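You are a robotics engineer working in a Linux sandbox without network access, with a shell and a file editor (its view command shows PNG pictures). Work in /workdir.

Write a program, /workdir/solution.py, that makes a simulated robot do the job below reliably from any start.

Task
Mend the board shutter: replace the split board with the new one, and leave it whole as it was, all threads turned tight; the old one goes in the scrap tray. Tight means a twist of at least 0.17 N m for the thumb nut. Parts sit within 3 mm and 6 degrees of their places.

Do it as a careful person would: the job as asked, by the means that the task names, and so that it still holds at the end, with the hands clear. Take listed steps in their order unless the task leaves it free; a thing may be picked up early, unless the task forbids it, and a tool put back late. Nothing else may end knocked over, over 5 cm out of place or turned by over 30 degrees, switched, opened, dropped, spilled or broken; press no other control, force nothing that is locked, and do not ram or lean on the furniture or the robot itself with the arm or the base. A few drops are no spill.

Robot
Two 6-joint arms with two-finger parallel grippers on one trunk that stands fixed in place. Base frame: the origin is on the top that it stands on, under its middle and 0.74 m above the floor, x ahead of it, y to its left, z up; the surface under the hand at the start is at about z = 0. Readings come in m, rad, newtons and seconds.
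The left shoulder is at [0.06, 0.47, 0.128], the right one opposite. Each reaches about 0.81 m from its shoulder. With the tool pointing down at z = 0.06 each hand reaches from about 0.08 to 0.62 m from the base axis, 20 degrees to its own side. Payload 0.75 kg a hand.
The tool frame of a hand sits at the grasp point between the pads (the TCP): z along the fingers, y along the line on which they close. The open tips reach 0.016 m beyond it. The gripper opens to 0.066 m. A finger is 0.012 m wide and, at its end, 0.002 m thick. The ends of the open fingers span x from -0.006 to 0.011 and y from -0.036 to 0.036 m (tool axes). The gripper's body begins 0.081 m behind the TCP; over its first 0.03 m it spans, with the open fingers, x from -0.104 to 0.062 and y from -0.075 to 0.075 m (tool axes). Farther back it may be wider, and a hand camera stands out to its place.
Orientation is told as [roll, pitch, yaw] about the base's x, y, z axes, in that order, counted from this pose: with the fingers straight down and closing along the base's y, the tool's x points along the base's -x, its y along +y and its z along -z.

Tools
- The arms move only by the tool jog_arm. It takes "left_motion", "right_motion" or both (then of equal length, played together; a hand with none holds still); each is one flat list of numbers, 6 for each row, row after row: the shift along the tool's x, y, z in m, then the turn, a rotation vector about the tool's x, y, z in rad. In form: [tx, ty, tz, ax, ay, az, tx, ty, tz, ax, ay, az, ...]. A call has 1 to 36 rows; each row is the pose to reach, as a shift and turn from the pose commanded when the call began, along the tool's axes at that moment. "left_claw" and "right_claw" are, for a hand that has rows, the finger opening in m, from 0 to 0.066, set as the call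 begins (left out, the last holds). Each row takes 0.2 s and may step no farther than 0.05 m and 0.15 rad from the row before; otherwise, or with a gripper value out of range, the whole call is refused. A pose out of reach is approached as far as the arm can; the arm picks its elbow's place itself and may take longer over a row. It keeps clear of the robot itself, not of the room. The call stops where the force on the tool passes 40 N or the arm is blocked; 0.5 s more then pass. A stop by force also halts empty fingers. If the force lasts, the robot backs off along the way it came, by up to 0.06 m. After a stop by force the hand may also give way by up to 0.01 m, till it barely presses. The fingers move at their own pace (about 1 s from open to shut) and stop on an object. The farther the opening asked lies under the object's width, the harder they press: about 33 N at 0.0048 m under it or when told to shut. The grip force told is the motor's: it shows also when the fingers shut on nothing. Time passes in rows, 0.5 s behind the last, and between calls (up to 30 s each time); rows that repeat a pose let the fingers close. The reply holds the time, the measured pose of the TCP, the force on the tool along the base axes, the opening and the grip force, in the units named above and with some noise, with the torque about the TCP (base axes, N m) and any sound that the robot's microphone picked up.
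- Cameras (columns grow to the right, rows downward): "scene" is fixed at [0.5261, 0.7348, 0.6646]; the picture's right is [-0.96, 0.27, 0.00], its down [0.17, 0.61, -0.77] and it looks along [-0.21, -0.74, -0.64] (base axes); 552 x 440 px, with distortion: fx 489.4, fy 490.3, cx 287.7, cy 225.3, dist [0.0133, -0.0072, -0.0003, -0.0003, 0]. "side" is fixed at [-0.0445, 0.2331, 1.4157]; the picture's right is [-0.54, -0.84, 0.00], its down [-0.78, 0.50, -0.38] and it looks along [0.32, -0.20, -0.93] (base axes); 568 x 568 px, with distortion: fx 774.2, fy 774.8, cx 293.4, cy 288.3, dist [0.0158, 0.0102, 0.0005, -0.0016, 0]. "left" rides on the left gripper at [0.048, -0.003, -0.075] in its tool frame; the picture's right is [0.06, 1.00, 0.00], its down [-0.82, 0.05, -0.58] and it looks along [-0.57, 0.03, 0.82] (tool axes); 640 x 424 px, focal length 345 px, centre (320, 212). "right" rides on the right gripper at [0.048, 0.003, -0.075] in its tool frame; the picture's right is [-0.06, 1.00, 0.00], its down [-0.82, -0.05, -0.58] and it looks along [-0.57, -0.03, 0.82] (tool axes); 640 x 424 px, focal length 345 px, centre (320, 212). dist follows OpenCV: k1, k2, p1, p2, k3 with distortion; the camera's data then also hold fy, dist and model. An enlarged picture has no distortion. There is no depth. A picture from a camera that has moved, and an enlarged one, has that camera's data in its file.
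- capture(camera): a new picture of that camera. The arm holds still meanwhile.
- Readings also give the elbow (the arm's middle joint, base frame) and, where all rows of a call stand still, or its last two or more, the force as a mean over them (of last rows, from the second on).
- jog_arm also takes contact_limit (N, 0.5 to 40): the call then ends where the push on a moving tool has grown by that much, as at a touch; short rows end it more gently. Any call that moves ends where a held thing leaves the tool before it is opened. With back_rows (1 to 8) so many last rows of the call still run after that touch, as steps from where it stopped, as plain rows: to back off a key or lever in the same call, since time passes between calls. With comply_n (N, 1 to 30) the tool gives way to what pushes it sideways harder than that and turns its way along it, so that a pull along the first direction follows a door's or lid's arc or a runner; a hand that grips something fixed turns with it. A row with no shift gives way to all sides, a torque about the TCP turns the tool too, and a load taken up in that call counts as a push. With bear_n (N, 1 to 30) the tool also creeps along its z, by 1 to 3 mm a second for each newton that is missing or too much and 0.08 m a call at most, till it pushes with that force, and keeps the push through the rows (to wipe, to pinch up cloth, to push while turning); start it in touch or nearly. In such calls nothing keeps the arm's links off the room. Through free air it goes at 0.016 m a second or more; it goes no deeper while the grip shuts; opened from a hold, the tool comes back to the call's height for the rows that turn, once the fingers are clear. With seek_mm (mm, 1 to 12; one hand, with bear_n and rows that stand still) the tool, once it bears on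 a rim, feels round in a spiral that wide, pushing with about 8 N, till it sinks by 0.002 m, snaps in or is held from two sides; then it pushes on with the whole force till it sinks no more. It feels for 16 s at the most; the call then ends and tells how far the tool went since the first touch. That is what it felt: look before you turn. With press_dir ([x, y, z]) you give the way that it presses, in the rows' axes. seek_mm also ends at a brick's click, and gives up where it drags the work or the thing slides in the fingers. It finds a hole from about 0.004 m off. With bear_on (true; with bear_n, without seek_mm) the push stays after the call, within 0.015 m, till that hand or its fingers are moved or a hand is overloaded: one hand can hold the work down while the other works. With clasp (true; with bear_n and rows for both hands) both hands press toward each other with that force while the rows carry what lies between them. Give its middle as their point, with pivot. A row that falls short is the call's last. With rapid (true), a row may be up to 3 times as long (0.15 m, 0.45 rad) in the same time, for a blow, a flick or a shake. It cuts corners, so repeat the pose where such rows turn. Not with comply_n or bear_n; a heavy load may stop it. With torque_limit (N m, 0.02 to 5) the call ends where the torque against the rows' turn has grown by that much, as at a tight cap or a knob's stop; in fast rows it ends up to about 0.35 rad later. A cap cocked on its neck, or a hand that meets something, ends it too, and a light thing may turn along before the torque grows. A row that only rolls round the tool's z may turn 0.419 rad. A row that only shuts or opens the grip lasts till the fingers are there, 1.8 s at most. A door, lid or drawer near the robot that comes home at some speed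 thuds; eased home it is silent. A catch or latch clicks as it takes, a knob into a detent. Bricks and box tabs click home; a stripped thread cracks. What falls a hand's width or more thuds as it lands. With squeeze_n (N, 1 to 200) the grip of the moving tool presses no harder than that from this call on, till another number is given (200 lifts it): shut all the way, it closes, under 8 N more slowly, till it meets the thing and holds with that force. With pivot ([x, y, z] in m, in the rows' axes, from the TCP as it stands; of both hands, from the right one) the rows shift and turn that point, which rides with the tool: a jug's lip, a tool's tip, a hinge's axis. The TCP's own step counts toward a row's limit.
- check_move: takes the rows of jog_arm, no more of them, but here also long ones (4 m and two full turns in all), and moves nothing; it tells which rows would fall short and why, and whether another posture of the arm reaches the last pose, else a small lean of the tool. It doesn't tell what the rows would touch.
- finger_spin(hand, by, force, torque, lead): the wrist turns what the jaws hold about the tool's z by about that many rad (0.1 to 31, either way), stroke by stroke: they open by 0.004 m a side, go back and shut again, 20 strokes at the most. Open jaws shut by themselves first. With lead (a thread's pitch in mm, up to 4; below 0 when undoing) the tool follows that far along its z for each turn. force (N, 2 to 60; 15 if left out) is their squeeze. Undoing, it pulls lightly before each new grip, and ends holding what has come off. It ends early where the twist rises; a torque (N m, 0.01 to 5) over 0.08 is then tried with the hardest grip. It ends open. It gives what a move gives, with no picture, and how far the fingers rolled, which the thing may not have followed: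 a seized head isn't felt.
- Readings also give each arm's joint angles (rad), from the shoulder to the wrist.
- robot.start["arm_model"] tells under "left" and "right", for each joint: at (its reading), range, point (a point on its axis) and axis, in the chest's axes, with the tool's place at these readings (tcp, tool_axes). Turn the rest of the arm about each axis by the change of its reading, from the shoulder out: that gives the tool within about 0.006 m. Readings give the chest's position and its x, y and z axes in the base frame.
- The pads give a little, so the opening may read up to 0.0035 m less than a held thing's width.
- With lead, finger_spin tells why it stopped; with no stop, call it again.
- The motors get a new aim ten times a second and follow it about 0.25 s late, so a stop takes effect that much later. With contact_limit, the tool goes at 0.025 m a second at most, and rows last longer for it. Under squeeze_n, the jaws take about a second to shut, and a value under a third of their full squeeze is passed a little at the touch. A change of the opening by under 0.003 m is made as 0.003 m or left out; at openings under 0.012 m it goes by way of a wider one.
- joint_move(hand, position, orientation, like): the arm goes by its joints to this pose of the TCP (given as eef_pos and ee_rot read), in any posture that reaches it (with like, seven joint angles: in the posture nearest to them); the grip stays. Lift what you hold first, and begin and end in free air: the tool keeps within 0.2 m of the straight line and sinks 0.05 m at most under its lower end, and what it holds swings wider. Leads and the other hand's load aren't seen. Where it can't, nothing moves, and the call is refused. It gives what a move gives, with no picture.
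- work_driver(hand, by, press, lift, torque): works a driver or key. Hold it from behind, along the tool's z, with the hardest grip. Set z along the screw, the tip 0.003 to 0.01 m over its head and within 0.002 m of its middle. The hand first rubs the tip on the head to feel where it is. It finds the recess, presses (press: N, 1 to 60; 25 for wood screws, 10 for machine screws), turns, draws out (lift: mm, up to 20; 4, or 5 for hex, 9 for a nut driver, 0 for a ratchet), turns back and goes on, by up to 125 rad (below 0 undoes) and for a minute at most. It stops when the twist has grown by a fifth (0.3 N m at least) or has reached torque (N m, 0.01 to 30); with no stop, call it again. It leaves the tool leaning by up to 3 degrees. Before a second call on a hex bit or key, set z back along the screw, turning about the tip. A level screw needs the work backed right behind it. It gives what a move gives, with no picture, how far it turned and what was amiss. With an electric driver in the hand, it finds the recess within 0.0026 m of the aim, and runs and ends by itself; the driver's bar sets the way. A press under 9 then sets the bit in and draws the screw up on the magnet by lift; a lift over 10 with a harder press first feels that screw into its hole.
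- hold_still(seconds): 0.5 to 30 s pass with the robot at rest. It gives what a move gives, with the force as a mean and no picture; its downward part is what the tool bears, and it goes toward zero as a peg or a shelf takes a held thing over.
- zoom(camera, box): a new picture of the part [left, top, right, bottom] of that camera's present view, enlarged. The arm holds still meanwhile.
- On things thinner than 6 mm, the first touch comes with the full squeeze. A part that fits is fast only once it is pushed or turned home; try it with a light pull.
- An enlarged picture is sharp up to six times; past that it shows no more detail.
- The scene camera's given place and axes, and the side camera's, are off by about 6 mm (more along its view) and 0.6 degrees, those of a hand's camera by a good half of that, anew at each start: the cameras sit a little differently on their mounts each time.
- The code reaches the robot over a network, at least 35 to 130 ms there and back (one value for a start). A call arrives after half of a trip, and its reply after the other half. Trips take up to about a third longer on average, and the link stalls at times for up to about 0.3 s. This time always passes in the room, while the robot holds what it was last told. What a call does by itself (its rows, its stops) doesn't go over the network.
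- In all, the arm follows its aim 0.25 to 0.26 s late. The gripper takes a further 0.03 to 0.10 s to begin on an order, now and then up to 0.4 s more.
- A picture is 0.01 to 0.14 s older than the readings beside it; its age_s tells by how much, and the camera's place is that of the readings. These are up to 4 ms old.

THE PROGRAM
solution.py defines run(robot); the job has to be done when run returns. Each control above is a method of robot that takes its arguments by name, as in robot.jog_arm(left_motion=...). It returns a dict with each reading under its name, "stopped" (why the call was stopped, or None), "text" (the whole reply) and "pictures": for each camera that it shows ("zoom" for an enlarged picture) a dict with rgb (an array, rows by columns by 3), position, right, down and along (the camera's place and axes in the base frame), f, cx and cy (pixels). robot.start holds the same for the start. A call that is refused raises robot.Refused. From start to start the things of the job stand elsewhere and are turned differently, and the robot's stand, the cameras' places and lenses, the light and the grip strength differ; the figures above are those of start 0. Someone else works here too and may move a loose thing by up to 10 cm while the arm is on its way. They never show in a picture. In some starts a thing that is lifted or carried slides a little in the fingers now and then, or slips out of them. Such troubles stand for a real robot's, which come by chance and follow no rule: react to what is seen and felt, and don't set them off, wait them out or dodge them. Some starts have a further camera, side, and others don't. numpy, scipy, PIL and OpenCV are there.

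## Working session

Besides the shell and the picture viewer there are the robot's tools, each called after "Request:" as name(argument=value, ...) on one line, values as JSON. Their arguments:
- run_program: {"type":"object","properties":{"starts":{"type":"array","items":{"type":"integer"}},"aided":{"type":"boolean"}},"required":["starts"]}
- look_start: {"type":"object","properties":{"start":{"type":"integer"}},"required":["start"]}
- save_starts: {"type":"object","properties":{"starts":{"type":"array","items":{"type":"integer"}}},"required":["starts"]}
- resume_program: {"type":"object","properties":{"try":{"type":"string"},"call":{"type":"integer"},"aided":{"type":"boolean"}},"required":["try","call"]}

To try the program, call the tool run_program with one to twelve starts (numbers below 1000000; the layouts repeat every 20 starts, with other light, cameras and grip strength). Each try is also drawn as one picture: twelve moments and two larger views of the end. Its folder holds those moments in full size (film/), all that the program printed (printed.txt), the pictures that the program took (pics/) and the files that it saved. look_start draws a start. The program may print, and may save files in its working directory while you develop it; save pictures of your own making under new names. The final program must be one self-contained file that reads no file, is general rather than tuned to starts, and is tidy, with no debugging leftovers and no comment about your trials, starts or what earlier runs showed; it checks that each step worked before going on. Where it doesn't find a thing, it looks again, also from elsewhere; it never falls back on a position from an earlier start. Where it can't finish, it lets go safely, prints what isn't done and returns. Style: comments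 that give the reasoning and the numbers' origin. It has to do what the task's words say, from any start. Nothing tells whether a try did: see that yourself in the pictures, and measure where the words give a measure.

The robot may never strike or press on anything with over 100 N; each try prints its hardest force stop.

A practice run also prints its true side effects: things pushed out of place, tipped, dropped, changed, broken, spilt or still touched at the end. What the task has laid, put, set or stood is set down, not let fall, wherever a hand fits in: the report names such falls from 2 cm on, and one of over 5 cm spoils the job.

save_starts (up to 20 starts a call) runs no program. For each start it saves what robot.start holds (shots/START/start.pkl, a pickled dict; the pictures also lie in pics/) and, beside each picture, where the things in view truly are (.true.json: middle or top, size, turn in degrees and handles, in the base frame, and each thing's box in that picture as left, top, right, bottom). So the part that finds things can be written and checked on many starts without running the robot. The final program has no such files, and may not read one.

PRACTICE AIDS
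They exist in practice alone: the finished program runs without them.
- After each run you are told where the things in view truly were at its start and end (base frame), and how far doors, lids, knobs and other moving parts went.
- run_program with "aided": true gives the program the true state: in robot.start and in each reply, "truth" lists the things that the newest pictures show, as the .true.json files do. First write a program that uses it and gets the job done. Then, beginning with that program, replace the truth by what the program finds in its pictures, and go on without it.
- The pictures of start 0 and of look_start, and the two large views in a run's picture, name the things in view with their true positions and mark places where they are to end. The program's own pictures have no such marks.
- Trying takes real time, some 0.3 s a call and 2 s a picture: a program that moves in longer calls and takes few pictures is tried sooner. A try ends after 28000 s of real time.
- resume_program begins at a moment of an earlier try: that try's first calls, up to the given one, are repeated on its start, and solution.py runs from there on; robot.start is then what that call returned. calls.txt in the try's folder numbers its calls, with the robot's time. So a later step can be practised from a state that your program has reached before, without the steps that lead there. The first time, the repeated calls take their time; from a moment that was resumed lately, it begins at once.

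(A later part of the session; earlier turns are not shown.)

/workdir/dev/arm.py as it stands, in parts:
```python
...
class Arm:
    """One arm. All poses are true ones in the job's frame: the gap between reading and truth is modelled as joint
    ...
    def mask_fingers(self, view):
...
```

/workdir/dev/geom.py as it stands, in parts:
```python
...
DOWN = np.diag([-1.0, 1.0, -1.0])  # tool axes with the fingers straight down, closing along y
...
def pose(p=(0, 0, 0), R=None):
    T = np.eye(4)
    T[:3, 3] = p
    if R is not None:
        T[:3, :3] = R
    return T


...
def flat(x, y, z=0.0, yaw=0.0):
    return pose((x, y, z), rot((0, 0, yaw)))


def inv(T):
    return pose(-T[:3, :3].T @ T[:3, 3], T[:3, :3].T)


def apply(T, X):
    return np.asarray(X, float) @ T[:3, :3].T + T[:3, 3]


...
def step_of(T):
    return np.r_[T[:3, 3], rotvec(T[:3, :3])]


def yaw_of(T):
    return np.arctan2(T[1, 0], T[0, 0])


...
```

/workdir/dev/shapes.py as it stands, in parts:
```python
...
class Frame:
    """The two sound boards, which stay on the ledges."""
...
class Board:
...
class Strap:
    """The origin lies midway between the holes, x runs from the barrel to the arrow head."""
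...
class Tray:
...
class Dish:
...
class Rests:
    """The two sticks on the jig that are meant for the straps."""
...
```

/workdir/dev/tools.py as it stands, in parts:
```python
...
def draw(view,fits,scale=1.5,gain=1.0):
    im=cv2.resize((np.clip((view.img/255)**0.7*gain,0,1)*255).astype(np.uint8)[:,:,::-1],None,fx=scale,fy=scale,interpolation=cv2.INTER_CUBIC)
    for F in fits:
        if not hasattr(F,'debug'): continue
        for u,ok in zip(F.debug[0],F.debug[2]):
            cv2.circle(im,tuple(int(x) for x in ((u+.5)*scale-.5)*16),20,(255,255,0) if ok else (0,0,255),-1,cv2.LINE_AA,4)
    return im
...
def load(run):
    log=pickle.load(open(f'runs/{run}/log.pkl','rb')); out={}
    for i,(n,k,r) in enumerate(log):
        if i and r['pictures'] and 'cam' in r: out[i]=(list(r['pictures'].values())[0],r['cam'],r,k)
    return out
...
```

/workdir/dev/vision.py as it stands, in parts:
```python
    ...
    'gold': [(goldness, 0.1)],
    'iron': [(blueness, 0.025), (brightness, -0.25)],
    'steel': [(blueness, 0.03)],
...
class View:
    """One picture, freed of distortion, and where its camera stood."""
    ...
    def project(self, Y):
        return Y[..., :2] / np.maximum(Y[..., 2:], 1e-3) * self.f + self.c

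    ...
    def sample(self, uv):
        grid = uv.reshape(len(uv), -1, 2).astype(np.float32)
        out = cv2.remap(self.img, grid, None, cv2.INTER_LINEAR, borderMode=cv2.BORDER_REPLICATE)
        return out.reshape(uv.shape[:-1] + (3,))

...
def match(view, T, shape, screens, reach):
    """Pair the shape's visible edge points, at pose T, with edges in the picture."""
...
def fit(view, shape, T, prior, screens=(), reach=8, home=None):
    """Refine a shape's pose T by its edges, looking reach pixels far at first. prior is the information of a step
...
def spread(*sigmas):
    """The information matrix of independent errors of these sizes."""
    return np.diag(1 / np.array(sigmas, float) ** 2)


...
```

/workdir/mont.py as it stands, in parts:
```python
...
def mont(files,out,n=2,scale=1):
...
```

```bash
cd /workdir; cat dev/link_dev.py dev/x_common.py dev/x5.py dev/tools.py mont.py
```

```text
import pickle
class Link:
    def __init__(s,robot):
        s.robot=robot; s.last=dict(robot.start); s.n=0; s.log=[('start',{},robot.start)]; s.out=open('out.txt','w')
    def call(s,name,**k):
        r=getattr(s.robot,name)(**k); s.n+=1
        s.last.update(r)
        s.log.append((name,k,dict(s.last,pictures=r.get('pictures',{}))))
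        return r
    def say(s,*a): print(s.n,'t%.0f'%s.last['time'],*a,file=s.out,flush=True)
    def save(s): pickle.dump(s.log,open('log.pkl','wb'))
np.set_printoptions(suppress=True,linewidth=200)
def mm(v,d=1): return np.round(np.asarray(v)*1e3,d)
class Sh:
    def __init__(s,nuts=True):
        s.nuts=nuts; s.covers=covers=[]
        for y in(-.105,.105):
            covers.append(((-.13,y-.0185,.0445),(.108,y+.0185,.049)))
            for x in(-.071,.071): covers.append(((x-.014,y-.014,.049),(x+.014,y+.014,.0635)))
        covers.append(((-.0285,-.171,.03),(.0285,.171,.0445)))
        for x in(-.071,.071): covers.append(((x-.026,-.168,.031),(x+.026,.168,.043)))
    def outline(s,E,eye,f):
        for x in(-.071,.071):
            slab_outline(E,eye,f,(x-.0275,-.17,.03),(x+.0275,.17,.044),'green',0.0001,0.001)
            for y in(-.105,.105):
                if s.nuts: E.arc((x,y,.064),.0031,'bore',0.0001,n=12); E.arc((x,y,.064),.0118,'gold',0.0003,n=24)
def fix(arm,shape,view=None,learn=True):
    view=view or arm.look(); arm.drift()
    H=arm.where(); cov=arm.tool_cov()[0]+arm.encoder_cov(); A=adjoint(inv(H)); prior=A.T@np.linalg.inv(cov)@A
    home=inv(H@arm.mount); best=None
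    big=np.sqrt(np.diag(cov))[3:].max()>0.012
    rng=np.random.default_rng(0)
    for k in range(30 if big else 1):
        d=rng.multivariate_normal(np.zeros(6),cov)*(k>0)
        F=fit(view,inv(H@nudge(d)@arm.mount),shape,prior,reaches=(25,15,8,4,2.5,2.5) if big else (8,4,2.5,2.5),home=home)
        if best is None or F.count*F.share>best.count*best.share: best=F
        if best.share>.85: break
    Hm=inv(best.T)@inv(arm.mount); A=adjoint(Hm)
    if best.share>.6 and learn: arm.learn(Hm,A.T@best.info@A)
    arm.link.say('fix',arm.side,'%.2f'%best.share,best.count,'surprise',mm(step_of(inv(H)@Hm)),'at',mm(Hm[:3,3]),mm(rotvec(Hm[:3,:3]@DOWN.T))); note(arm)
    return Hm
def tool(x,y,z,yaw=0): return pose((x,y,z),rot((0,0,yaw))@DOWN)
def state(arm,tag,H=None):
    W=arm.where()
    arm.link.say(tag,'at',mm(W[:3,3]),mm(rotvec(W[:3,:3]@DOWN.T)),'' if H is None else mm(step_of(inv(H)@W)),'F',arm.reading('wrist_force'),arm.reading('ft_torque'),'gap',arm.gap,arm.reading('grip_force'),arm.link.last['stopped'])
def setup(robot,y0=-.055):
    link=Link(robot); arms={s:Arm(link,s) for s in('left','right')}
    for a in arms.values():
        a.base=inv(flat(.3,y0))
        F=a.find_mount(View(robot.start['pictures'][a.side])); link.say('mount',F.share,mm(a.mount[:3,3]))
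    return link,arms['left'],arms['right']
def text(r): return ' | '.join(l for l in r['text'].split('\n') if not l.startswith(('left_','right_','chest','time')))
import time,os,copy
def zoom_at(arm,X,half=53):
    v=View({'rgb':np.zeros((424,640,3)),'f':344.8,'cx':320,'cy':212}); u=v.project(apply(inv(arm.camera()),X))
    u=np.clip(u,(half,half*.6625),(640-half,424-half*.6625))
    v=arm.look([u[0]-half,u[1]-half*.6625,u[0]+half,u[1]+half*.6625]); note(arm); return v
def keep(link,L,R,**more):
    pickle.dump(([{k:v for k,v in a.__dict__.items() if k not in('link','chain')}|{'chain':a.chain.__dict__} for a in(L,R)],more),open('/workdir/ck/%.1f.pkl'%link.last['time'],'wb')); link.say('CHECKPOINT %.1f'%link.last['time'])
def restore(robot):
    link=Link(robot); st,more=pickle.load(open('/workdir/ck/%.1f.pkl'%robot.start['time'],'rb')); arms=[]
    for s in st:
        a=Arm.__new__(Arm); a.__dict__.update(s); a.link=link; a.chain=Chain.__new__(Chain); a.chain.__dict__.update(s['chain']); arms.append(a)
    return link,arms[0],arms[1],more
def note(arm):
    arm.link.log[-1][2]['cam']=arm.camera(); arm.link.log[-1][2]['tool']=arm.where()
def here_yaw(arm): return yaw_of(arm.where()@pose(R=DOWN))
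def roll_to(arm,q6,claw=None): return arm.roll(q6-arm.q[5],claw)

class Sh2(Sh):
    def __init__(s,nuts):
        Sh.__init__(s,False); s.n=nuts
    def outline(s,E,eye,f):
        Sh.outline(s,E,eye,f)
        for x,y in s.n: E.arc((x,y,.064),.0031,'bore',0.0001,n=12); E.arc((x,y,.064),.0121,'gold',0.0003,n=24)
def snap(A): A.look(); note(A)
def tq(A,tag):
    r=A.link.last; A.link.say(tag,'twist %.3f lead %.3f'%(A.twist,A.lead[5]*A.chain.spin),'z %.1f'%(A.where()[2,3]*1e3),mm(A.where()[:2,3]),'T',A.reading('ft_torque')[2],'F',A.reading('wrist_force'),'gap',A.gap,r['stopped'],[l for l in r['text'].split('\n') if 'sound' in l.lower() or 'heard' in l.lower()])
def creep(A,d,n,tag):
    for i in range(n):
        q=A.q+A.lead; q[5]+=d*A.chain.spin; A.jog([q]*3,touching=True); tq(A,tag)
def press(A,H,up,more=.004):
    g=A.solve(H,A.q); J=A.chain.jacobian(g); rate=(H[:3,:3]@J[:3,1])[2]
    h=g.copy(); h[1]+=up/rate; Hh=A.model(h); A.move(Hh,stride=.01); ok=A.settle(Hh); state(A,'hover %s'%ok,Hh)
    q=A.q; path=[]
    for d in np.linspace(0,up+more,6)[1:]:
        p=q.copy(); p[1]+=-d/rate-np.sign(rate)*A.band[1]; path.append(p)
    A.jog(path,touching=True); state(A,'pressed',H)
def seek(A,bear=6,mmv=3):
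    r=A.jog([A.q+A.lead]*2,bear_n=bear,seek_mm=mmv); A.link.say(text(r)); state(A,'seek')
def profile(A,d,n,tag):
    o=[]
    for i in range(n):
        q=A.q+A.lead; q[5]+=d*A.chain.spin; A.jog([q]*4,touching=True); o.append((A.twist*1e3,A.lead[5]*A.chain.spin*1e3,A.reading('ft_torque')[2]*1e3,A.gap*1e4))
    A.link.say(tag,'\n',np.round(np.array(o).T).astype(int))
def run(robot):
    link,L,R,more=restore(robot); A=L; x,y=-.071,.105; t0=more['t0']
    try:
        seek(A); p=A.where()[:3,3]
        A.roll(t0+1.0,torque_limit=.1); tq(A,'start')
        for k in range(5):
            A.roll(-2.95,.035); tq(A,'back'); A.settle(tool(p[0],p[1],.0725-.001*min(k,6),here_yaw(A)),(.0015,.0015,.0015,.02,.02,.05),2)
            r=A.roll(2.95,0,torque_limit=.1); tq(A,'on')
        A.roll(-1.5,.035); A.settle(tool(p[0],p[1],.0675,here_yaw(A)),(.001,.001,.001,.02,.02,.05),3); keep(link,L,R,t0=t0)
        for T in(.25,.35,.2):
            r=link.call('finger_spin',hand='left',by=12,lead=1.0,torque=T,force=15); link.say(text(r)); tq(A,'spun %s'%T); snap(A)
            A.roll(1.0,.035); A.settle(tool(p[0],p[1],.0675,here_yaw(A)),(.001,.001,.001,.02,.02,.05),3)
            A.grip(0); profile(A,-.05,16,'undo'); A.lead[5]=0
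            if T==.25: 
                profile(A,.05,18,'redo'); A.lead[5]=0; A.roll(A.twist-1.2)
            A.roll(-1.5,.035)
    finally:
        link.save()
import pickle
from dev.vision import *
from mont import mont
def draw(view,fits,scale=1.5,gain=1.0):
    im=cv2.resize((np.clip((view.img/255)**0.7*gain,0,1)*255).astype(np.uint8)[:,:,::-1],None,fx=scale,fy=scale,interpolation=cv2.INTER_CUBIC)
    for F in fits:
        if not hasattr(F,'debug'): continue
        for u,ok in zip(F.debug[0],F.debug[2]):
            cv2.circle(im,tuple(int(x) for x in ((u+.5)*scale-.5)*16),20,(255,255,0) if ok else (0,0,255),-1,cv2.LINE_AA,4)
    return im
def read_pose(r,h): return pose(r[h+'_eef_pos'],Rotation.from_euler('xyz',r[h+'_ee_rot']).as_matrix()@DOWN)
def cam_pose(p):
    u,_,vt=np.linalg.svd(np.c_[p['right'],p['down'],p['along']]); return pose(p['position'],u@vt)
def load(run):
    log=pickle.load(open(f'runs/{run}/log.pkl','rb')); out={}
    for i,(n,k,r) in enumerate(log):
        if i and r['pictures'] and 'cam' in r: out[i]=(list(r['pictures'].values())[0],r['cam'],r,k)
    return out
def ortho_img(pic,C,z,x0,x1,y0,y1,res,grid=.01,gain=1.):
    v=View(pic); X,Y=np.meshgrid(np.arange(x0,x1,res),np.arange(y1,y0,-res))
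    uv=v.project(apply(inv(C),np.stack([X,Y,0*X+z],-1)))
    im=cv2.remap(v.img,uv.astype(np.float32),None,cv2.INTER_CUBIC); im=(np.clip(np.maximum(im/255,0)**.7*gain,0,1)*255).astype(np.uint8)[:,:,::-1].copy()
    o=im.copy()
    for x in np.arange(np.ceil(x0/grid),x1/grid):
        u=int(round((x*grid-x0)/res)); cv2.line(o,(u,0),(u,9999),(255,255,0),1)
        if x%2==0: cv2.putText(im,'%d'%round(x*grid*1e3),(u-10,12),0,.4,(255,255,255))
    for y in np.arange(np.ceil(y0/grid),y1/grid):
        u=int(round((y1-y*grid)/res)); cv2.line(o,(0,u),(9999,u),(255,255,0),1)
        if y%2==0: cv2.putText(im,'%d'%round(y*grid*1e3),(0,u+4),0,.4,(255,255,255))
    return cv2.addWeighted(im,.8,o,.2,0)
import sys, cv2, numpy as np
def mont(files,out,n=2,scale=1):
    ims=[cv2.imread(f) if isinstance(f,str) else f for f in files]
    H=max(i.shape[0] for i in ims); W=max(i.shape[1] for i in ims)
    P=[]
    for f,i in zip(files,ims):
        p=np.zeros((H,W,3),np.uint8); p[:i.shape[0],:i.shape[1]]=i
        if isinstance(f,str): cv2.putText(p,f.split('/')[-1][:-4],(4,H-8),0,0.6,(255,255,255),2)
        P.append(p)
    while len(P)%n: P.append(np.zeros((H,W,3),np.uint8))
    m=np.vstack([np.hstack(P[i:i+n]) for i in range(0,len(P),n)])
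    if scale!=1: m=cv2.resize(m,None,fx=scale,fy=scale,interpolation=cv2.INTER_AREA if scale<1 else cv2.INTER_CUBIC)
    cv2.imwrite(out,m)
if __name__=='__main__':
    mont(sys.argv[3:],'v/m.png',int(sys.argv[1]),float(sys.argv[2]))
```

View /workdir/start0/pics/000_scene.png

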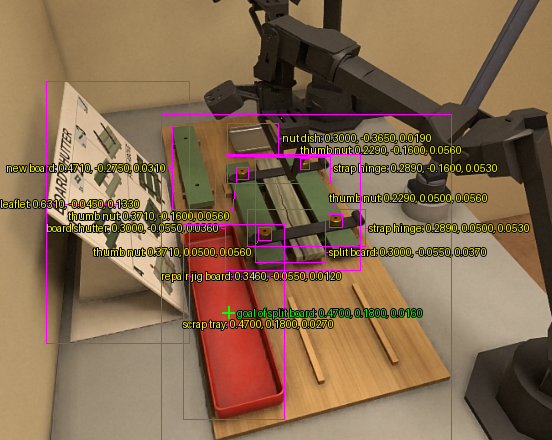

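View /workdir/start0/pics/000_side.png

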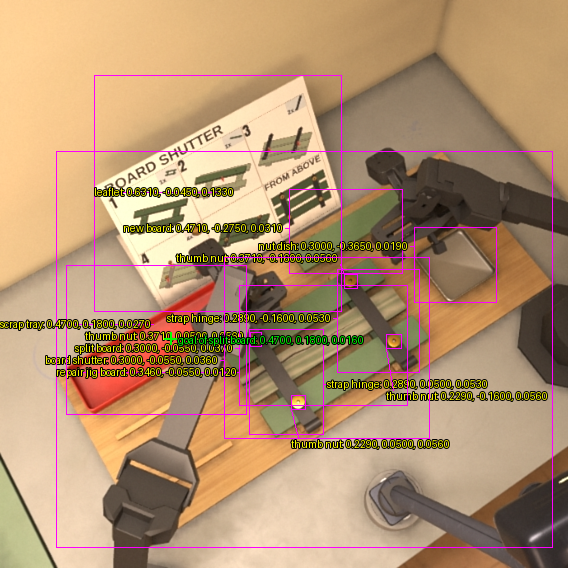

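```bash
cd /workdir; ls start0 start0/pics shots/0 shots/0/pics; python3 - <<'E'
import json,glob
for f in sorted(glob.glob('shots/0/pics/*scene*.true.json')): 
    for t in json.load(open(f)) if isinstance(json.load(open(f)),list) else json.load(open(f)).get('things',json.load(open(f))): print(t)
E
cat dev/x4.py
```

```text
shots/0:
pics
start.pkl

shots/0/pics:
000_left.json
000_left.png
000_left.true.json
000_right.json
000_right.png
000_right.true.json
000_scene.json
000_scene.png
000_scene.true.json
000_side.json
000_side.png
000_side.true.json

start0:
pics

start0/pics:
000_left.json
000_left.png
000_right.json
000_right.png
000_scene.json
000_scene.png
000_side.json
000_side.png
{'name': 'new board', 'centre': [0.471, -0.275, 0.031], 'size': [0.34, 0.055, 0.014], 'yaw': -90.0, 'tilt': 0, 'foot_top_z': [0.024, 0.038], 'box': [172, 125, 215, 209]}
{'name': 'strap hinge', 'centre': [0.289, 0.05, 0.053], 'size': [0.034, 0.234, 0.018], 'yaw': -90.0, 'tilt': 0, 'foot_top_z': [0.044, 0.062], 'box': [247, 209, 365, 246]}
{'name': 'strap hinge', 'centre': [0.289, -0.16, 0.053], 'size': [0.034, 0.234, 0.018], 'yaw': -90.0, 'tilt': 0, 'foot_top_z': [0.044, 0.062], 'box': [227, 156, 330, 183]}
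{'name': 'thumb nut', 'centre': [0.229, 0.05, 0.056], 'size': [0.025, 0.025, 0.016], 'yaw': -90.0, 'tilt': 0, 'foot_top_z': [0.048, 0.064], 'box': [329, 214, 342, 227]}
{'name': 'thumb nut', 'centre': [0.371, 0.05, 0.056], 'size': [0.025, 0.025, 0.016], 'yaw': -90.0, 'tilt': 0, 'foot_top_z': [0.048, 0.064], 'box': [258, 227, 271, 240]}
{'name': 'thumb nut', 'centre': [0.229, -0.16, 0.056], 'size': [0.025, 0.025, 0.016], 'yaw': -90.0, 'tilt': 0, 'foot_top_z': [0.048, 0.064], 'box': [300, 158, 309, 169]}
{'name': 'thumb nut', 'centre': [0.371, -0.16, 0.056], 'size': [0.025, 0.025, 0.016], 'yaw': -90.0, 'tilt': 0, 'foot_top_z': [0.048, 0.064], 'box': [236, 167, 248, 179]}
{'name': 'split board', 'centre': [0.3, -0.055, 0.037], 'size': [0.34, 0.055, 0.014], 'yaw': -90.0, 'tilt': 0, 'foot_top_z': [0.03, 0.044], 'box': [255, 157, 325, 262]}
{'name': 'scrap', 'top': [0.47, 0.18, 0.016], 'size': [0.379, 0.094], 'yaw': -90.0}
{'name': 'board shutter', 'centre': [0.3, -0.055, 0.036], 'size': [0.34, 0.197, 0.047], 'yaw': -90.0, 'tilt': 0, 'foot_top_z': [0.012, 0.059], 'box': [225, 154, 360, 270]}
{'name': 'repair jig board', 'centre': [0.346, -0.055, 0.012], 'size': [0.9, 0.36, 0.024], 'yaw': -90.0, 'tilt': 0, 'foot_top_z': [0.0, 0.024], 'box': [161, 114, 451, 443]}
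{'name': 'scrap tray', 'centre': [0.47, 0.18, 0.027], 'size': [0.385, 0.1, 0.03], 'yaw': -90.0, 'tilt': 0, 'foot_top_z': [0.012, 0.042], 'box': [183, 224, 284, 419]}
{'name': 'nut dish', 'centre': [0.3, -0.365, 0.019], 'size': [0.12, 0.12, 0.014], 'yaw': -90.0, 'tilt': 0, 'foot_top_z': [0.012, 0.026], 'box': [227, 123, 278, 155]}
{'name': 'leaflet', 'centre': [0.631, -0.045, 0.133], 'size': [0.42, 0.193, 0.265], 'yaw': -90.0, 'tilt': 0, 'foot_top_z': [0.0, 0.265], 'box': [46, 81, 189, 343]}
def undo(A,x,y,nuts,park):
    link=A.link
    A.move(tool(x,y,.1),claw=.04); fix(A,Sh2(nuts)); q6=A.q[5]
    H=tool(x,y,.0675); A.move(H,stride=.01); A.settle(H,tries=2); state(A,'down',H)
    for k in range(7):
        r=roll_to(A,2.95,.035); 
        H=tool(x,y,.0675+.001*k,here_yaw(A)); A.settle(H,(.0015,.0015,.0015,.02,.02,.05),1)
        r=roll_to(A,-2.95,0); 
    state(A,'turned')
    H=pose((0,0,.02))@A.where(); A.move(H,stride=.005); state(A,'lifted',H)
    nuts.remove((x,y))
    roll_to(A,q6); snap(A)
    H=tool(*park,.095); A.move(H)
    H=tool(*park,.033); A.move(H,stride=.01); state(A,'park',H)
    q=A.q; q[1]+=.016; A.jog([q]*2,touching=True); state(A,'lower',H)
    A.jog([A.q+A.lead],.04,touching=True); A.move(tool(*park,.1)); snap(A)
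def run(robot):
    link,L,R=setup(robot)
    try:
        L.move(tool(-.05,.3,.2))
        for H in(tool(-.1,-.06,.2),tool(-.08,-.105,.14)):
            R.move(H); fix(R,Sh())
        nuts=[(x,y) for x in(-.071,.071) for y in(-.105,.105)]
        undo(R,-.071,-.105,nuts,(-.03,-.40)); keep(link,L,R,nuts=nuts)
        undo(R,.071,-.105,nuts,(.04,-.40))
        R.move(tool(-.071,-.105,.085),claw=.066); fix(R,Sh2(nuts)); zoom_at(R,(-.071,-.105,.052))
        R.move(tool(-.12,-.105,.085)); fix(R,Sh2(nuts)); zoom_at(R,(-.071,-.105,.052))
        R.move(tool(-.05,-.3,.15)); snap(R)
        for H in(tool(-.1,.06,.2),tool(-.08,.105,.14)):
            L.move(H); fix(L,Sh2(nuts))
        undo(L,-.071,.105,nuts,(-.005,.40))
        undo(L,.071,.105,nuts,(-.005,.34))
        for H in(tool(-.05,.3,.2),tool(-.06,.22,.1),tool(.03,.22,.1),tool(.1,.22,.15),tool(-.05,.2,.2)):
            L.move(H,claw=.066); snap(L)
        L.move(tool(-.05,.3,.2)); keep(link,L,R,nuts=nuts)
        R.move(tool(-.0325,-.105,.1),claw=.042); fix(R,Sh2(nuts))
        H=tool(-.0325,-.105,.066); R.move(H,stride=.01); R.settle(H,tries=3)
        H=tool(-.0325,-.105,.056); R.move(H,stride=.005); state(R,'down',H); snap(R)
        R.grip(0); state(R,'grip',H); snap(R)
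        H=pose((0,0,.03))@R.where(); R.move(H,stride=.004); state(R,'lifted',H); snap(R)
        zoom_at(R,(-.071,-.105,.078)); zoom_at(R,(.071,-.105,.078)); keep(link,L,R,nuts=nuts)
        R.move(tool(-.01,-.31,.086)); snap(R)
        H=tool(-.01,-.31,.040); R.move(H,stride=.01); state(R,'park',H)
        q=R.q; q[1]+=.018; R.jog([q]*2,touching=True); state(R,'lower',H)
        R.jog([R.q+R.lead],.05,touching=True); R.move(tool(-.01,-.31,.12)); snap(R)
        R.move(tool(-.071,-.31,.08),claw=.066); snap(R); zoom_at(R,(-.0485,-.31,.03))
        R.move(tool(-.05,-.105,.14)); fix(R,Sh2(nuts))
        R.move(tool(0,-.105,.08)); fix(R,Sh2(nuts)); zoom_at(R,(0,-.105,.044))
        R.move(tool(-.071,-.105,.085)); fix(R,Sh2(nuts)); zoom_at(R,(-.071,-.105,.052))
        R.move(tool(-.05,-.3,.15)); keep(link,L,R,nuts=nuts)
    finally:
        link.save()
```

```bash
cd /workdir; cat > /tmp/a.py <<'E'
from dev.tools import *
from dev.shapes import *
np.set_printoptions(suppress=True,linewidth=200)
D=load('008_start0')
for i,(p,C,r,k) in D.items():
    print(i,k.get('camera'),'zoom' if 'box' in k else '',np.round(r['tool'][:3,3]*1e3),round(yaw_of(r['tool']@pose(R=DOWN)),2),r[k['camera']+'_finger_gap'],p['rgb'].shape,round(p['f']))
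E
python3 - < /tmp/a.py
```

```text
3 right  [-101.  -62.  197.] 0.0 0.0659 (424, 640, 3) 345
5 right  [ -80. -104.  141.] 0.0 0.0659 (424, 640, 3) 345
7 right  [ -71. -104.  101.] 0.0 0.04 (424, 640, 3) 345
30 right  [ -72. -106.   91.] 0.01 0.0226 (424, 640, 3) 345
36 right  [ -31. -401.  100.] -0.0 0.0403 (424, 640, 3) 345
38 right  [  72. -105.   96.] -0.0 0.0403 (424, 640, 3) 345
61 right  [  71. -106.   90.] 0.0 0.0222 (424, 640, 3) 345
67 right  [  38. -400.   99.] 0.0 0.0403 (424, 640, 3) 345
69 right  [ -66. -108.   80.] -0.0 0.0659 (424, 640, 3) 345
70 right zoom [ -66. -108.   80.] -0.0 0.0659 (424, 640, 3) 2082
72 right  [-120. -104.   86.] 0.0 0.0659 (424, 640, 3) 345
73 right zoom [-120. -104.   86.] 0.0 0.0659 (424, 640, 3) 2082
75 right  [ -51. -299.  150.] -0.0 0.0659 (424, 640, 3) 345
77 left  [-96.  60. 200.] 0.02 0.0659 (424, 640, 3) 345
79 left  [-83. 101. 135.] 0.0 0.0659 (424, 640, 3) 345
81 left  [-71. 105. 106.] -0.0 0.04 (424, 640, 3) 345
107 left  [-65. 112.  89.] 0.0 0.0 (424, 640, 3) 345
113 left  [ -7. 401.  98.] 0.0 0.04 (424, 640, 3) 345
115 left  [ 71. 107. 101.] -0.01 0.04 (424, 640, 3) 345
141 left  [ 70. 111.  91.] -0.01 0.0 (424, 640, 3) 345
147 left  [ -6. 341.  98.] -0.0 0.04 (424, 640, 3) 345
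149 left  [-50. 301. 200.] 0.0 0.0659 (424, 640, 3) 345
151 left  [-59. 223. 102.] -0.0 0.0659 (424, 640, 3) 345
153 left  [ 29. 218. 101.] 0.01 0.0659 (424, 640, 3) 345
155 left  [ 99. 218. 147.] 0.0 0.0659 (424, 640, 3) 345
157 left  [-48. 203. 198.] -0.0 0.0659 (424, 640, 3) 345
160 right  [ -32. -107.   99.] -0.0 0.0422 (424, 640, 3) 345
165 right  [ -33. -105.   58.] 0.0 0.0422 (424, 640, 3) 345
167 right  [ -32. -105.   58.] -0.0 0.0296 (424, 640, 3) 345
169 right  [ -34. -106.   82.] -0.0 0.0296 (424, 640, 3) 345
170 right zoom [ -34. -106.   82.] -0.0 0.0296 (424, 640, 3) 2082
171 right zoom [ -34. -106.   82.] -0.0 0.0296 (424, 640, 3) 2059
173 right  [ -10. -305.   87.] 0.01 0.0296 (424, 640, 3) 345
178 right  [ -11. -311.  119.] -0.0 0.0503 (424, 640, 3) 345
180 right  [ -68. -310.   82.] -0.0 0.0655 (424, 640, 3) 345
181 right zoom [ -68. -310.   82.] -0.0 0.0655 (424, 640, 3) 2059
183 right  [ -51. -106.  135.] 0.0 0.0655 (424, 640, 3) 345
185 right  [  -2. -104.   82.] -0.0 0.0655 (424, 640, 3) 345
186 right zoom [  -2. -104.   82.] -0.0 0.0655 (424, 640, 3) 2082
188 right  [ -69. -104.   83.] 0.01 0.0655 (424, 640, 3) 345
189 right zoom [ -69. -104.   83.] 0.01 0.0655 (424, 640, 3) 2082
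```

```bash
cd /workdir; python3 - <<'E'
import re
t=open('dev/tools.py').read()
t=t.replace("v=View(pic); X,Y","v=View(pic,C); X,Y")
t+='''
from dev.arm import *
def hand_view(D,i):
    p,C,r,k=D[i]; v=View(p,C); a=Arm.__new__(Arm); a.mount=inv(r['tool'])@C
    class L: last=r
    a.link=L; a.side=k['camera']; a.mask_fingers(v); return v
np.set_printoptions(suppress=True,linewidth=200)
def mm(v,d=1): return np.round(np.asarray(v)*1e3,d)
def sig(F,prior): return mm(np.sqrt(np.diag(np.linalg.inv(F.info+prior))),2)
'''
open('dev/tools.py','w').write(t)
E
cat > /tmp/a.py <<'E'
from dev.tools import *
from dev.shapes import *
D=load('008_start0')
ims=[]
pr=spread(.005,.005,.003,.05,.05,.05)
def go(i,shape,T,reach=15,screens=(),pr=pr):
    v=hand_view(D,i); F=fit(v,shape,T,pr,screens,reach)
    print(i,type(shape).__name__,F.count,'%.2f'%F.share,mm(step_of(F.T)),sig(F,pr)); ims.append(draw(v,[F],1.2)); return F
go(160,Strap(),flat(0,-.105,.044))
go(167,Strap(),flat(0,-.105,.044))
F=go(169,Strap(),flat(0,-.105,.068))
go(170,Strap(),F.T,25)
go(171,Strap(),F.T,25)
go(178,Strap(),flat(.022,-.31,.026),25)
mont(ims,'v/m.png',2)
E
python3 - < /tmp/a.py
```

```text
160 Strap 57 0.59 [  -0.9 -104.8   43.7  -12.4   -5.2    1.5] [ 0.27  0.13  1.01 26.5   9.87  2.4 ]
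167 Strap 57 0.62 [   1.1 -105.6   43.8    1.3   -5.    -2.4] [ 0.31  0.1   0.65 17.24  6.26  1.98]
169 Strap 82 0.86 [  -0.5 -106.3   66.9  -12.    32.1    1.4] [ 0.28  0.09  0.46 16.45  4.45  1.8 ]
170 Strap 7 0.70 [  -1.  -106.3   67.2  -12.6   35.1    1.3] [ 0.48  2.9   2.5  49.87 40.03 40.79]
171 Strap 33 1.00 [  -0.2 -106.3   66.4  -14.5   28.2    0.6] [0.56 0.28 0.45 6.44 4.77 3.97]
178 Strap 81 0.84 [  22.7 -310.7   25.2    2.8   -8.1   -0.6] [ 0.32  0.14  1.36 30.75 13.24  2.24]
```

View /workdir/v/m.png

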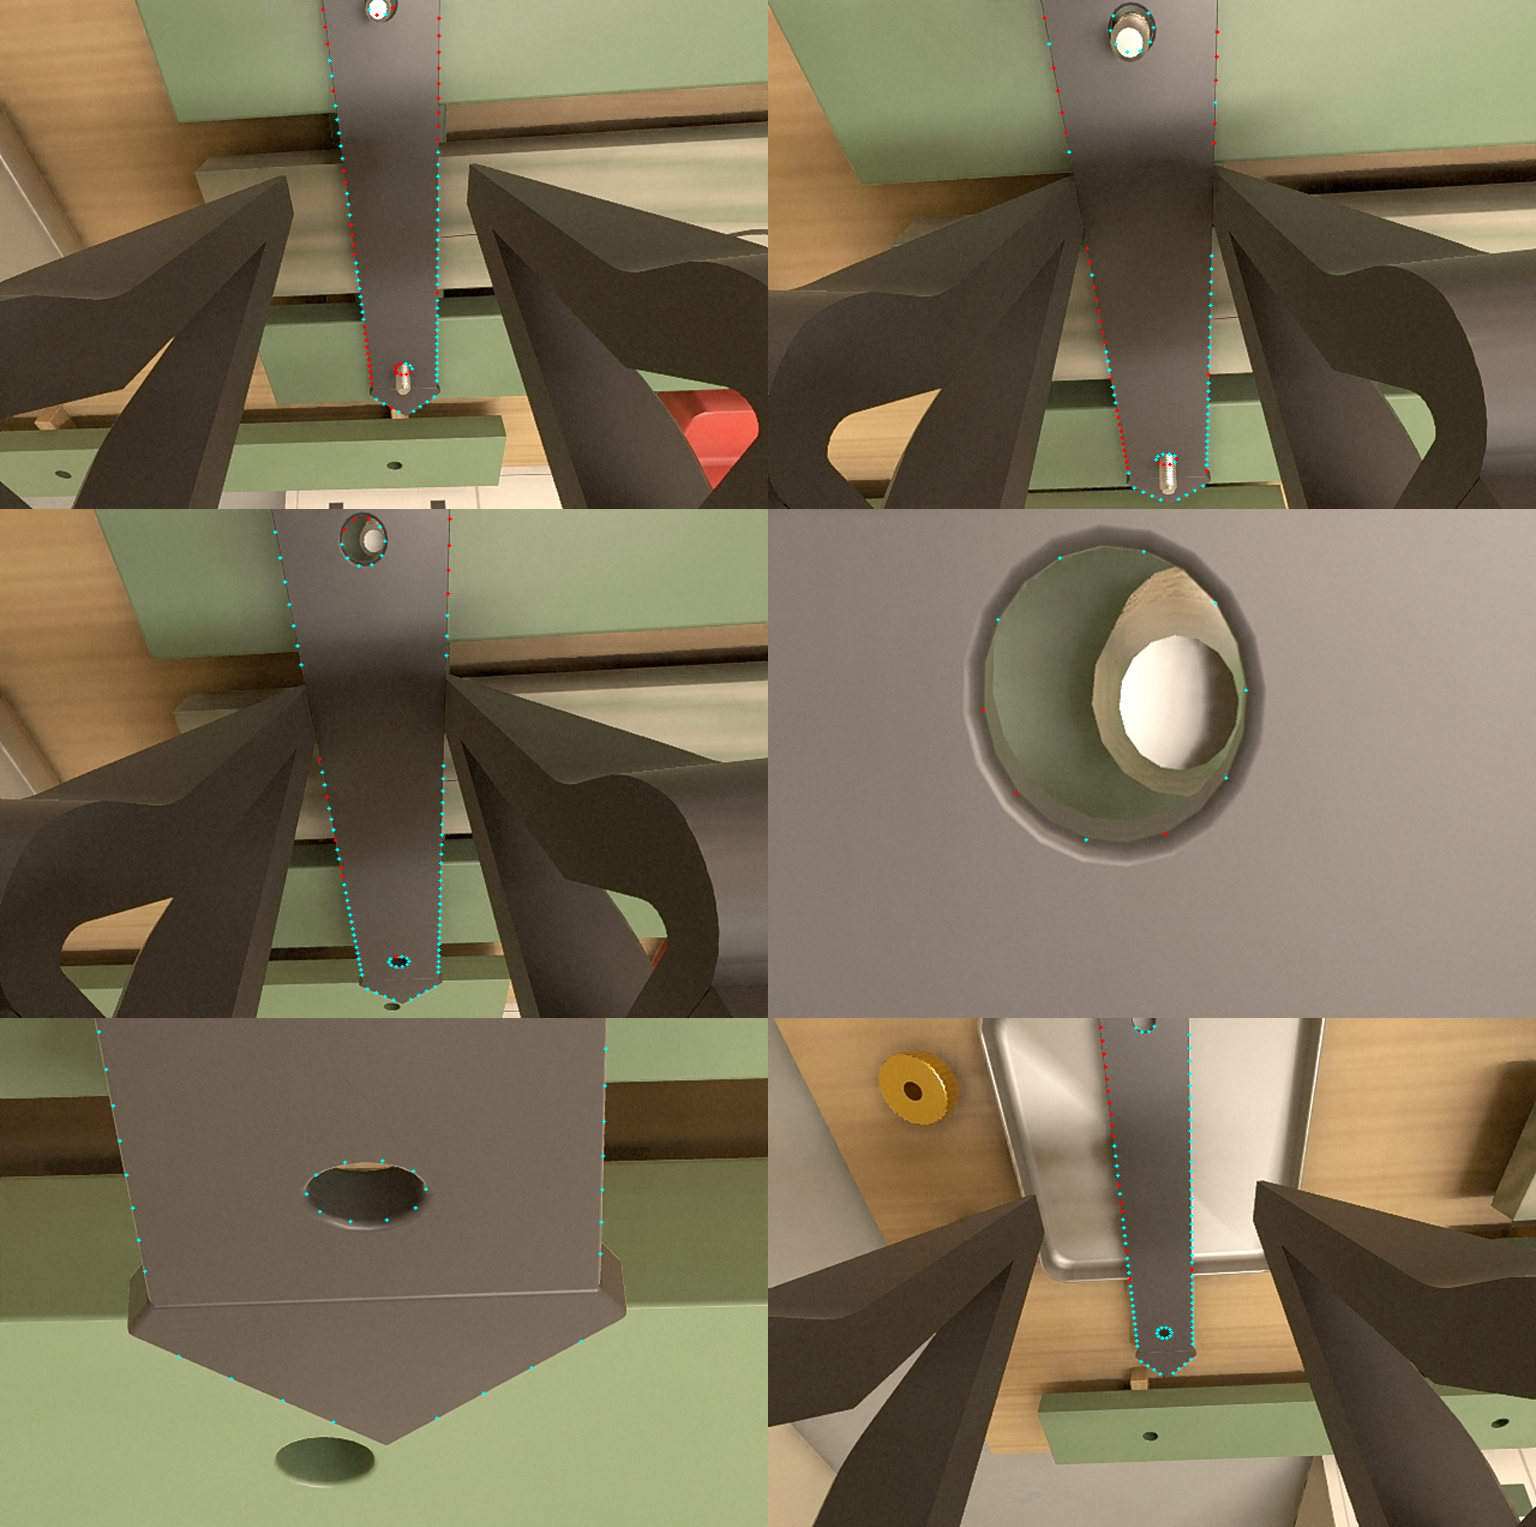

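```bash
cd /workdir; cat > /tmp/a.py <<'E'
from dev.tools import *
from dev.shapes import *
D=load('008_start0')
pr=spread(.005,.005,.003,.05,.05,.05)
for i,T in((167,flat(0,-.105,.044)),(169,flat(0,-.105,.068))):
    v=hand_view(D,i); F=fit(v,Strap(),T,pr,(),15)
    X,target,normal,found,px,crowd=match(v,F.T,Strap(),(),2.5)
    uv=v.project(apply(inv(v.camera)@F.T,X))
    for k in range(0,len(X),6):
        print(mm(X[k]),found[k],np.round(((target-uv)*normal).sum(1)[k],2),*[np.int32(v.sample((uv[k]+normal[k]*s)[None,None])[0,0]) for s in(-4,-2,-1,0,1,2,4)])
E
python3 - < /tmp/a.py
```

```text
[-73.6 -15.    4. ] False -4.5 [85 74 62] [86 75 63] [84 75 62] [57 51 35] [92 91 68] [92 94 66] [89 92 65]
[-49.4 -15.    4. ] True -0.42 [45 37 28] [44 36 28] [41 35 25] [42 36 24] [45 42 26] [43 44 25] [45 46 26]
[ -0.9 -15.    4. ] False -5.5 [46 37 24] [46 36 23] [45 35 21] [50 40 25] [62 52 35] [63 53 34] [66 53 35]
[ 23.4 -15.    4. ] False -5.5 [68 57 44] [66 57 44] [66 58 44] [57 50 36] [48 42 26] [46 41 25] [26 21  8]
[ 47.6 -15.    4. ] False -4.55 [70 59 47] [69 59 46] [67 60 44] [69 66 46] [72 74 49] [71 76 47] [79 84 55]
[ 71.9 -15.    4. ] False -5.5 [69 57 44] [68 57 44] [63 56 39] [69 67 44] [72 75 48] [73 78 50] [75 80 51]
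[102.2  -3.7   4. ] True -0.1 [79 67 51] [78 67 52] [78 69 51] [71 67 43] [64 64 34] [66 69 37] [70 72 39]
[-53.4  15.    4. ] False -5.02 [75 66 57] [77 68 57] [69 63 50] [61 60 40] [88 89 65] [85 88 61] [89 94 63]
[-4.9 15.   4. ] True -0.58 [50 41 28] [53 43 30] [65 54 40] [77 68 50] [66 58 38] [68 60 39] [67 60 39]
[19.3 15.   4. ] True 0.01 [80 67 57] [81 66 54] [82 68 52] [109  94  71] [156 138 109] [155 136 103] [161 141 106]
[43.6 15.   4. ] True 0.1 [82 71 59] [83 70 57] [81 71 54] [86 84 57] [114 120  83] [110 119  79] [113 123  79]
[67.9 15.   4. ] True -0.06 [80 67 55] [79 68 53] [79 71 52] [93 93 65] [112 120  84] [113 123  81] [114 125  80]
[98.7  7.1  4. ] True 0.39 [81 67 55] [80 68 53] [80 70 53] [77 72 48] [70 70 41] [71 72 40] [69 70 36]
[-67.4  -1.2   4. ] True 1.69 [254 250 219] [255 249 219] [254 247 217] [254 247 216] [251 245 213] [253 247 216] [168 161 141]
[68.8 -3.1  4. ] True -0.29 [98 80 55] [54 41 27] [28 18  9] [67 58 46] [73 63 51] [69 58 46] [71 60 47]
[71.   3.8  4. ] True -1.25 [230 219 196] [131 111  86] [87 70 49] [38 24 11] [67 56 45] [73 62 51] [70 59 48]
[-73.6 -15.    4. ] True 0.29 [71 60 51] [69 61 52] [54 50 37] [63 62 41] [68 68 46] [63 65 41] [63 67 41]
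[-49.4 -15.    4. ] True 0.2 [40 34 27] [39 33 27] [42 34 26] [33 25 15] [21 11  2] [23 13  3] [23 12  3]
[ -4.9 -15.    4. ] True -0.22 [38 30 20] [38 30 18] [41 33 18] [59 48 31] [74 63 43] [71 60 38] [71 58 38]
[ 19.3 -15.    4. ] False -4.5 [55 46 37] [52 43 32] [51 44 31] [55 52 34] [58 58 35] [55 57 33] [54 58 33]
[ 43.6 -15.    4. ] True -0.29 [61 50 41] [63 53 40] [59 51 36] [56 52 32] [53 52 29] [51 52 28] [51 53 29]
[ 67.9 -15.    4. ] True 0.11 [61 50 39] [62 52 40] [60 50 37] [54 46 30] [54 49 29] [61 58 35] [64 62 38]
[98.7 -7.1  4. ] True 0.03 [67 55 43] [68 57 43] [60 55 35] [93 95 62] [121 128  85] [118 130  82] [114 128  77]
[-57.5  15.    4. ] True 0.45 [84 74 65] [85 76 66] [73 66 53] [74 72 52] [ 99 101  74] [92 97 67] [92 96 66]
[-9. 15.  4.] True -0.3 [41 32 21] [38 31 18] [43 36 21] [72 64 44] [100  93  69] [94 88 61] [94 88 63]
[15.3 15.   4. ] True -0.11 [61 50 41] [61 52 39] [62 54 40] [81 77 56] [94 95 69] [94 98 68] [ 94 100  68]
[39.6 15.   4. ] True -0.04 [71 59 48] [69 59 47] [68 61 44] [85 82 58] [94 97 65] [91 99 63] [ 93 101  65]
[63.8 15.   4. ] True 0.26 [67 56 46] [70 57 46] [71 58 47] [62 50 36] [35 22  7] [36 21  7] [35 22  6]
[95.2 10.4  4. ] True -0.03 [72 60 49] [69 60 46] [67 61 41] [92 93 60] [129 136  92] [123 132  83] [121 133  82]
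[-68.8  -3.1   4. ] True 0.07 [54 47 33] [58 49 36] [46 37 26] [66 57 47] [105  95  84] [90 80 69] [80 71 60]
[-74.6   1.2   4. ] True -2.52 [105  89  65] [63 55 33] [45 42 22] [40 39 21] [45 42 28] [44 40 28] [52 43 35]
[74.6  1.2  4. ] True 0.18 [11  8  5] [11  6  5] [11  6  3] [27 21 16] [60 51 43] [67 57 46] [67 55 43]
```

```bash
cd /workdir; sed -i "s/'iron': \[(blueness, 0.025), (brightness, -0.25)\],/'iron': [(blueness, 0.022), (brightness, -0.25), (greenness, -0.045)],/" dev/vision.py
cat > /tmp/a.py <<'E'
from dev.tools import *
from dev.shapes import *
D=load('008_start0')
ims=[]
pr=spread(.005,.005,.003,.05,.05,.05)
lv=spread(.02,.02,.002,.01,.01,.1)
def go(i,shape,T,reach=15,screens=(),pr=pr,show=True):
    v=hand_view(D,i); F=fit(v,shape,T,pr,screens,reach)
    print(i,type(shape).__name__,F.count,'%.2f'%F.share,mm(step_of(F.T)),sig(F,pr))
    if show: ims.append(draw(v,[F],1.0))
    return F
for i,z in((160,.044),(167,.044),(169,.068)): go(i,Strap(),flat(0,-.105,z),show=False)
go(7,Nut(),flat(-.071,-.105,.048))
go(30,Nut(),flat(-.072,-.106,.072))
go(61,Nut(),flat(.071,-.106,.072))
go(36,Nut(),flat(-.03,-.4,.012))
go(75,Dish(),flat(0,-.31,.012),pr=lv)
go(157,Rests(),flat(0,.32,.012),pr=lv)
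go(149,Rests(),flat(0,.32,.012),pr=lv)
go(155,Tray(),flat(.17,.235,.012),pr=lv)
go(75,Board('paint'),flat(.171,-.22,.024),pr=lv)
go(183,Board('worn'),flat(0,0,.03),pr=lv)
go(185,Board('worn'),flat(0,0,.03),pr=lv)
go(183,Frame(),np.eye(4),pr=lv)
mont(ims,'v/m.png',3)
E
python3 - < /tmp/a.py
```

```text
160 Strap 82 0.85 [  -1.1 -104.7   44.4   -8.4   -0.1    0.2] [ 0.25  0.11  0.78 26.69  7.63  2.05]
167 Strap 82 0.90 [   0.9 -105.6   44.1    1.5   -2.2   -2.5] [ 0.29  0.08  0.4  16.38  3.95  1.5 ]
169 Strap 87 0.92 [  -0.6 -106.3   67.1  -10.8   33.5    1.2] [ 0.27  0.08  0.4  16.27  3.83  1.62]
7 Nut 48 1.00 [ -71.2 -105.1   48.9   -2.6  -12.7    0. ] [ 0.54  0.42  0.97 29.79 28.3  50.  ]
30 Nut 32 0.91 [ -70.4 -106.7   71.9  -20.2   -4.4   -0. ] [ 0.63  0.39  0.74 29.01 24.48 50.  ]
61 Nut 33 0.97 [  71.1 -106.2   71.7  -23.1  -20.     0. ] [ 0.6   0.42  0.75 29.41 23.57 50.  ]
36 Nut 48 1.00 [ -31.  -400.1   13.6    2.4   -3.8    0. ] [ 0.55  0.45  1.45 31.78 30.99 50.  ]
75 Dish 89 0.93 [   3.1 -308.8   12.2   -0.6   -0.     4.8] [ 1.25  0.49  1.2   9.7   9.73 14.7 ]
157 Rests 111 0.98 [ -2.5 322.4  12.3  -1.   -1.3   5.8] [0.36 0.36 1.07 9.09 8.99 3.5 ]
149 Rests 159 0.98 [ -3.2 322.6  11.6   1.    1.2   6.6] [0.36 0.37 1.   7.88 8.67 3.41]
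155 Tray 112 0.79 [167.5 237.8  11.6   0.4   0.6   3.5] [ 1.45  2.13  1.63  9.51  9.84 10.86]
75 Board 136 1.00 [ 172.7 -218.9   25.2    0.    -5.2    1.3] [ 2.01  0.68  1.4   7.33  8.29 11.25]
183 Board 97 0.92 [-0.6  0.1 31.1 -1.6 -3.3  2. ] [0.59 0.33 1.17 7.19 9.22 4.09]
185 Board 61 0.73 [ 1.8 -0.4 29.6 -4.3 -0.6 -5.3] [0.51 0.24 0.95 6.27 8.2  4.94]
183 Frame 153 0.91 [ 0.6 -0.1 -0.8 -3.3 -2.3 -1.4] [0.62 0.44 0.9  5.28 6.48 3.03]
```

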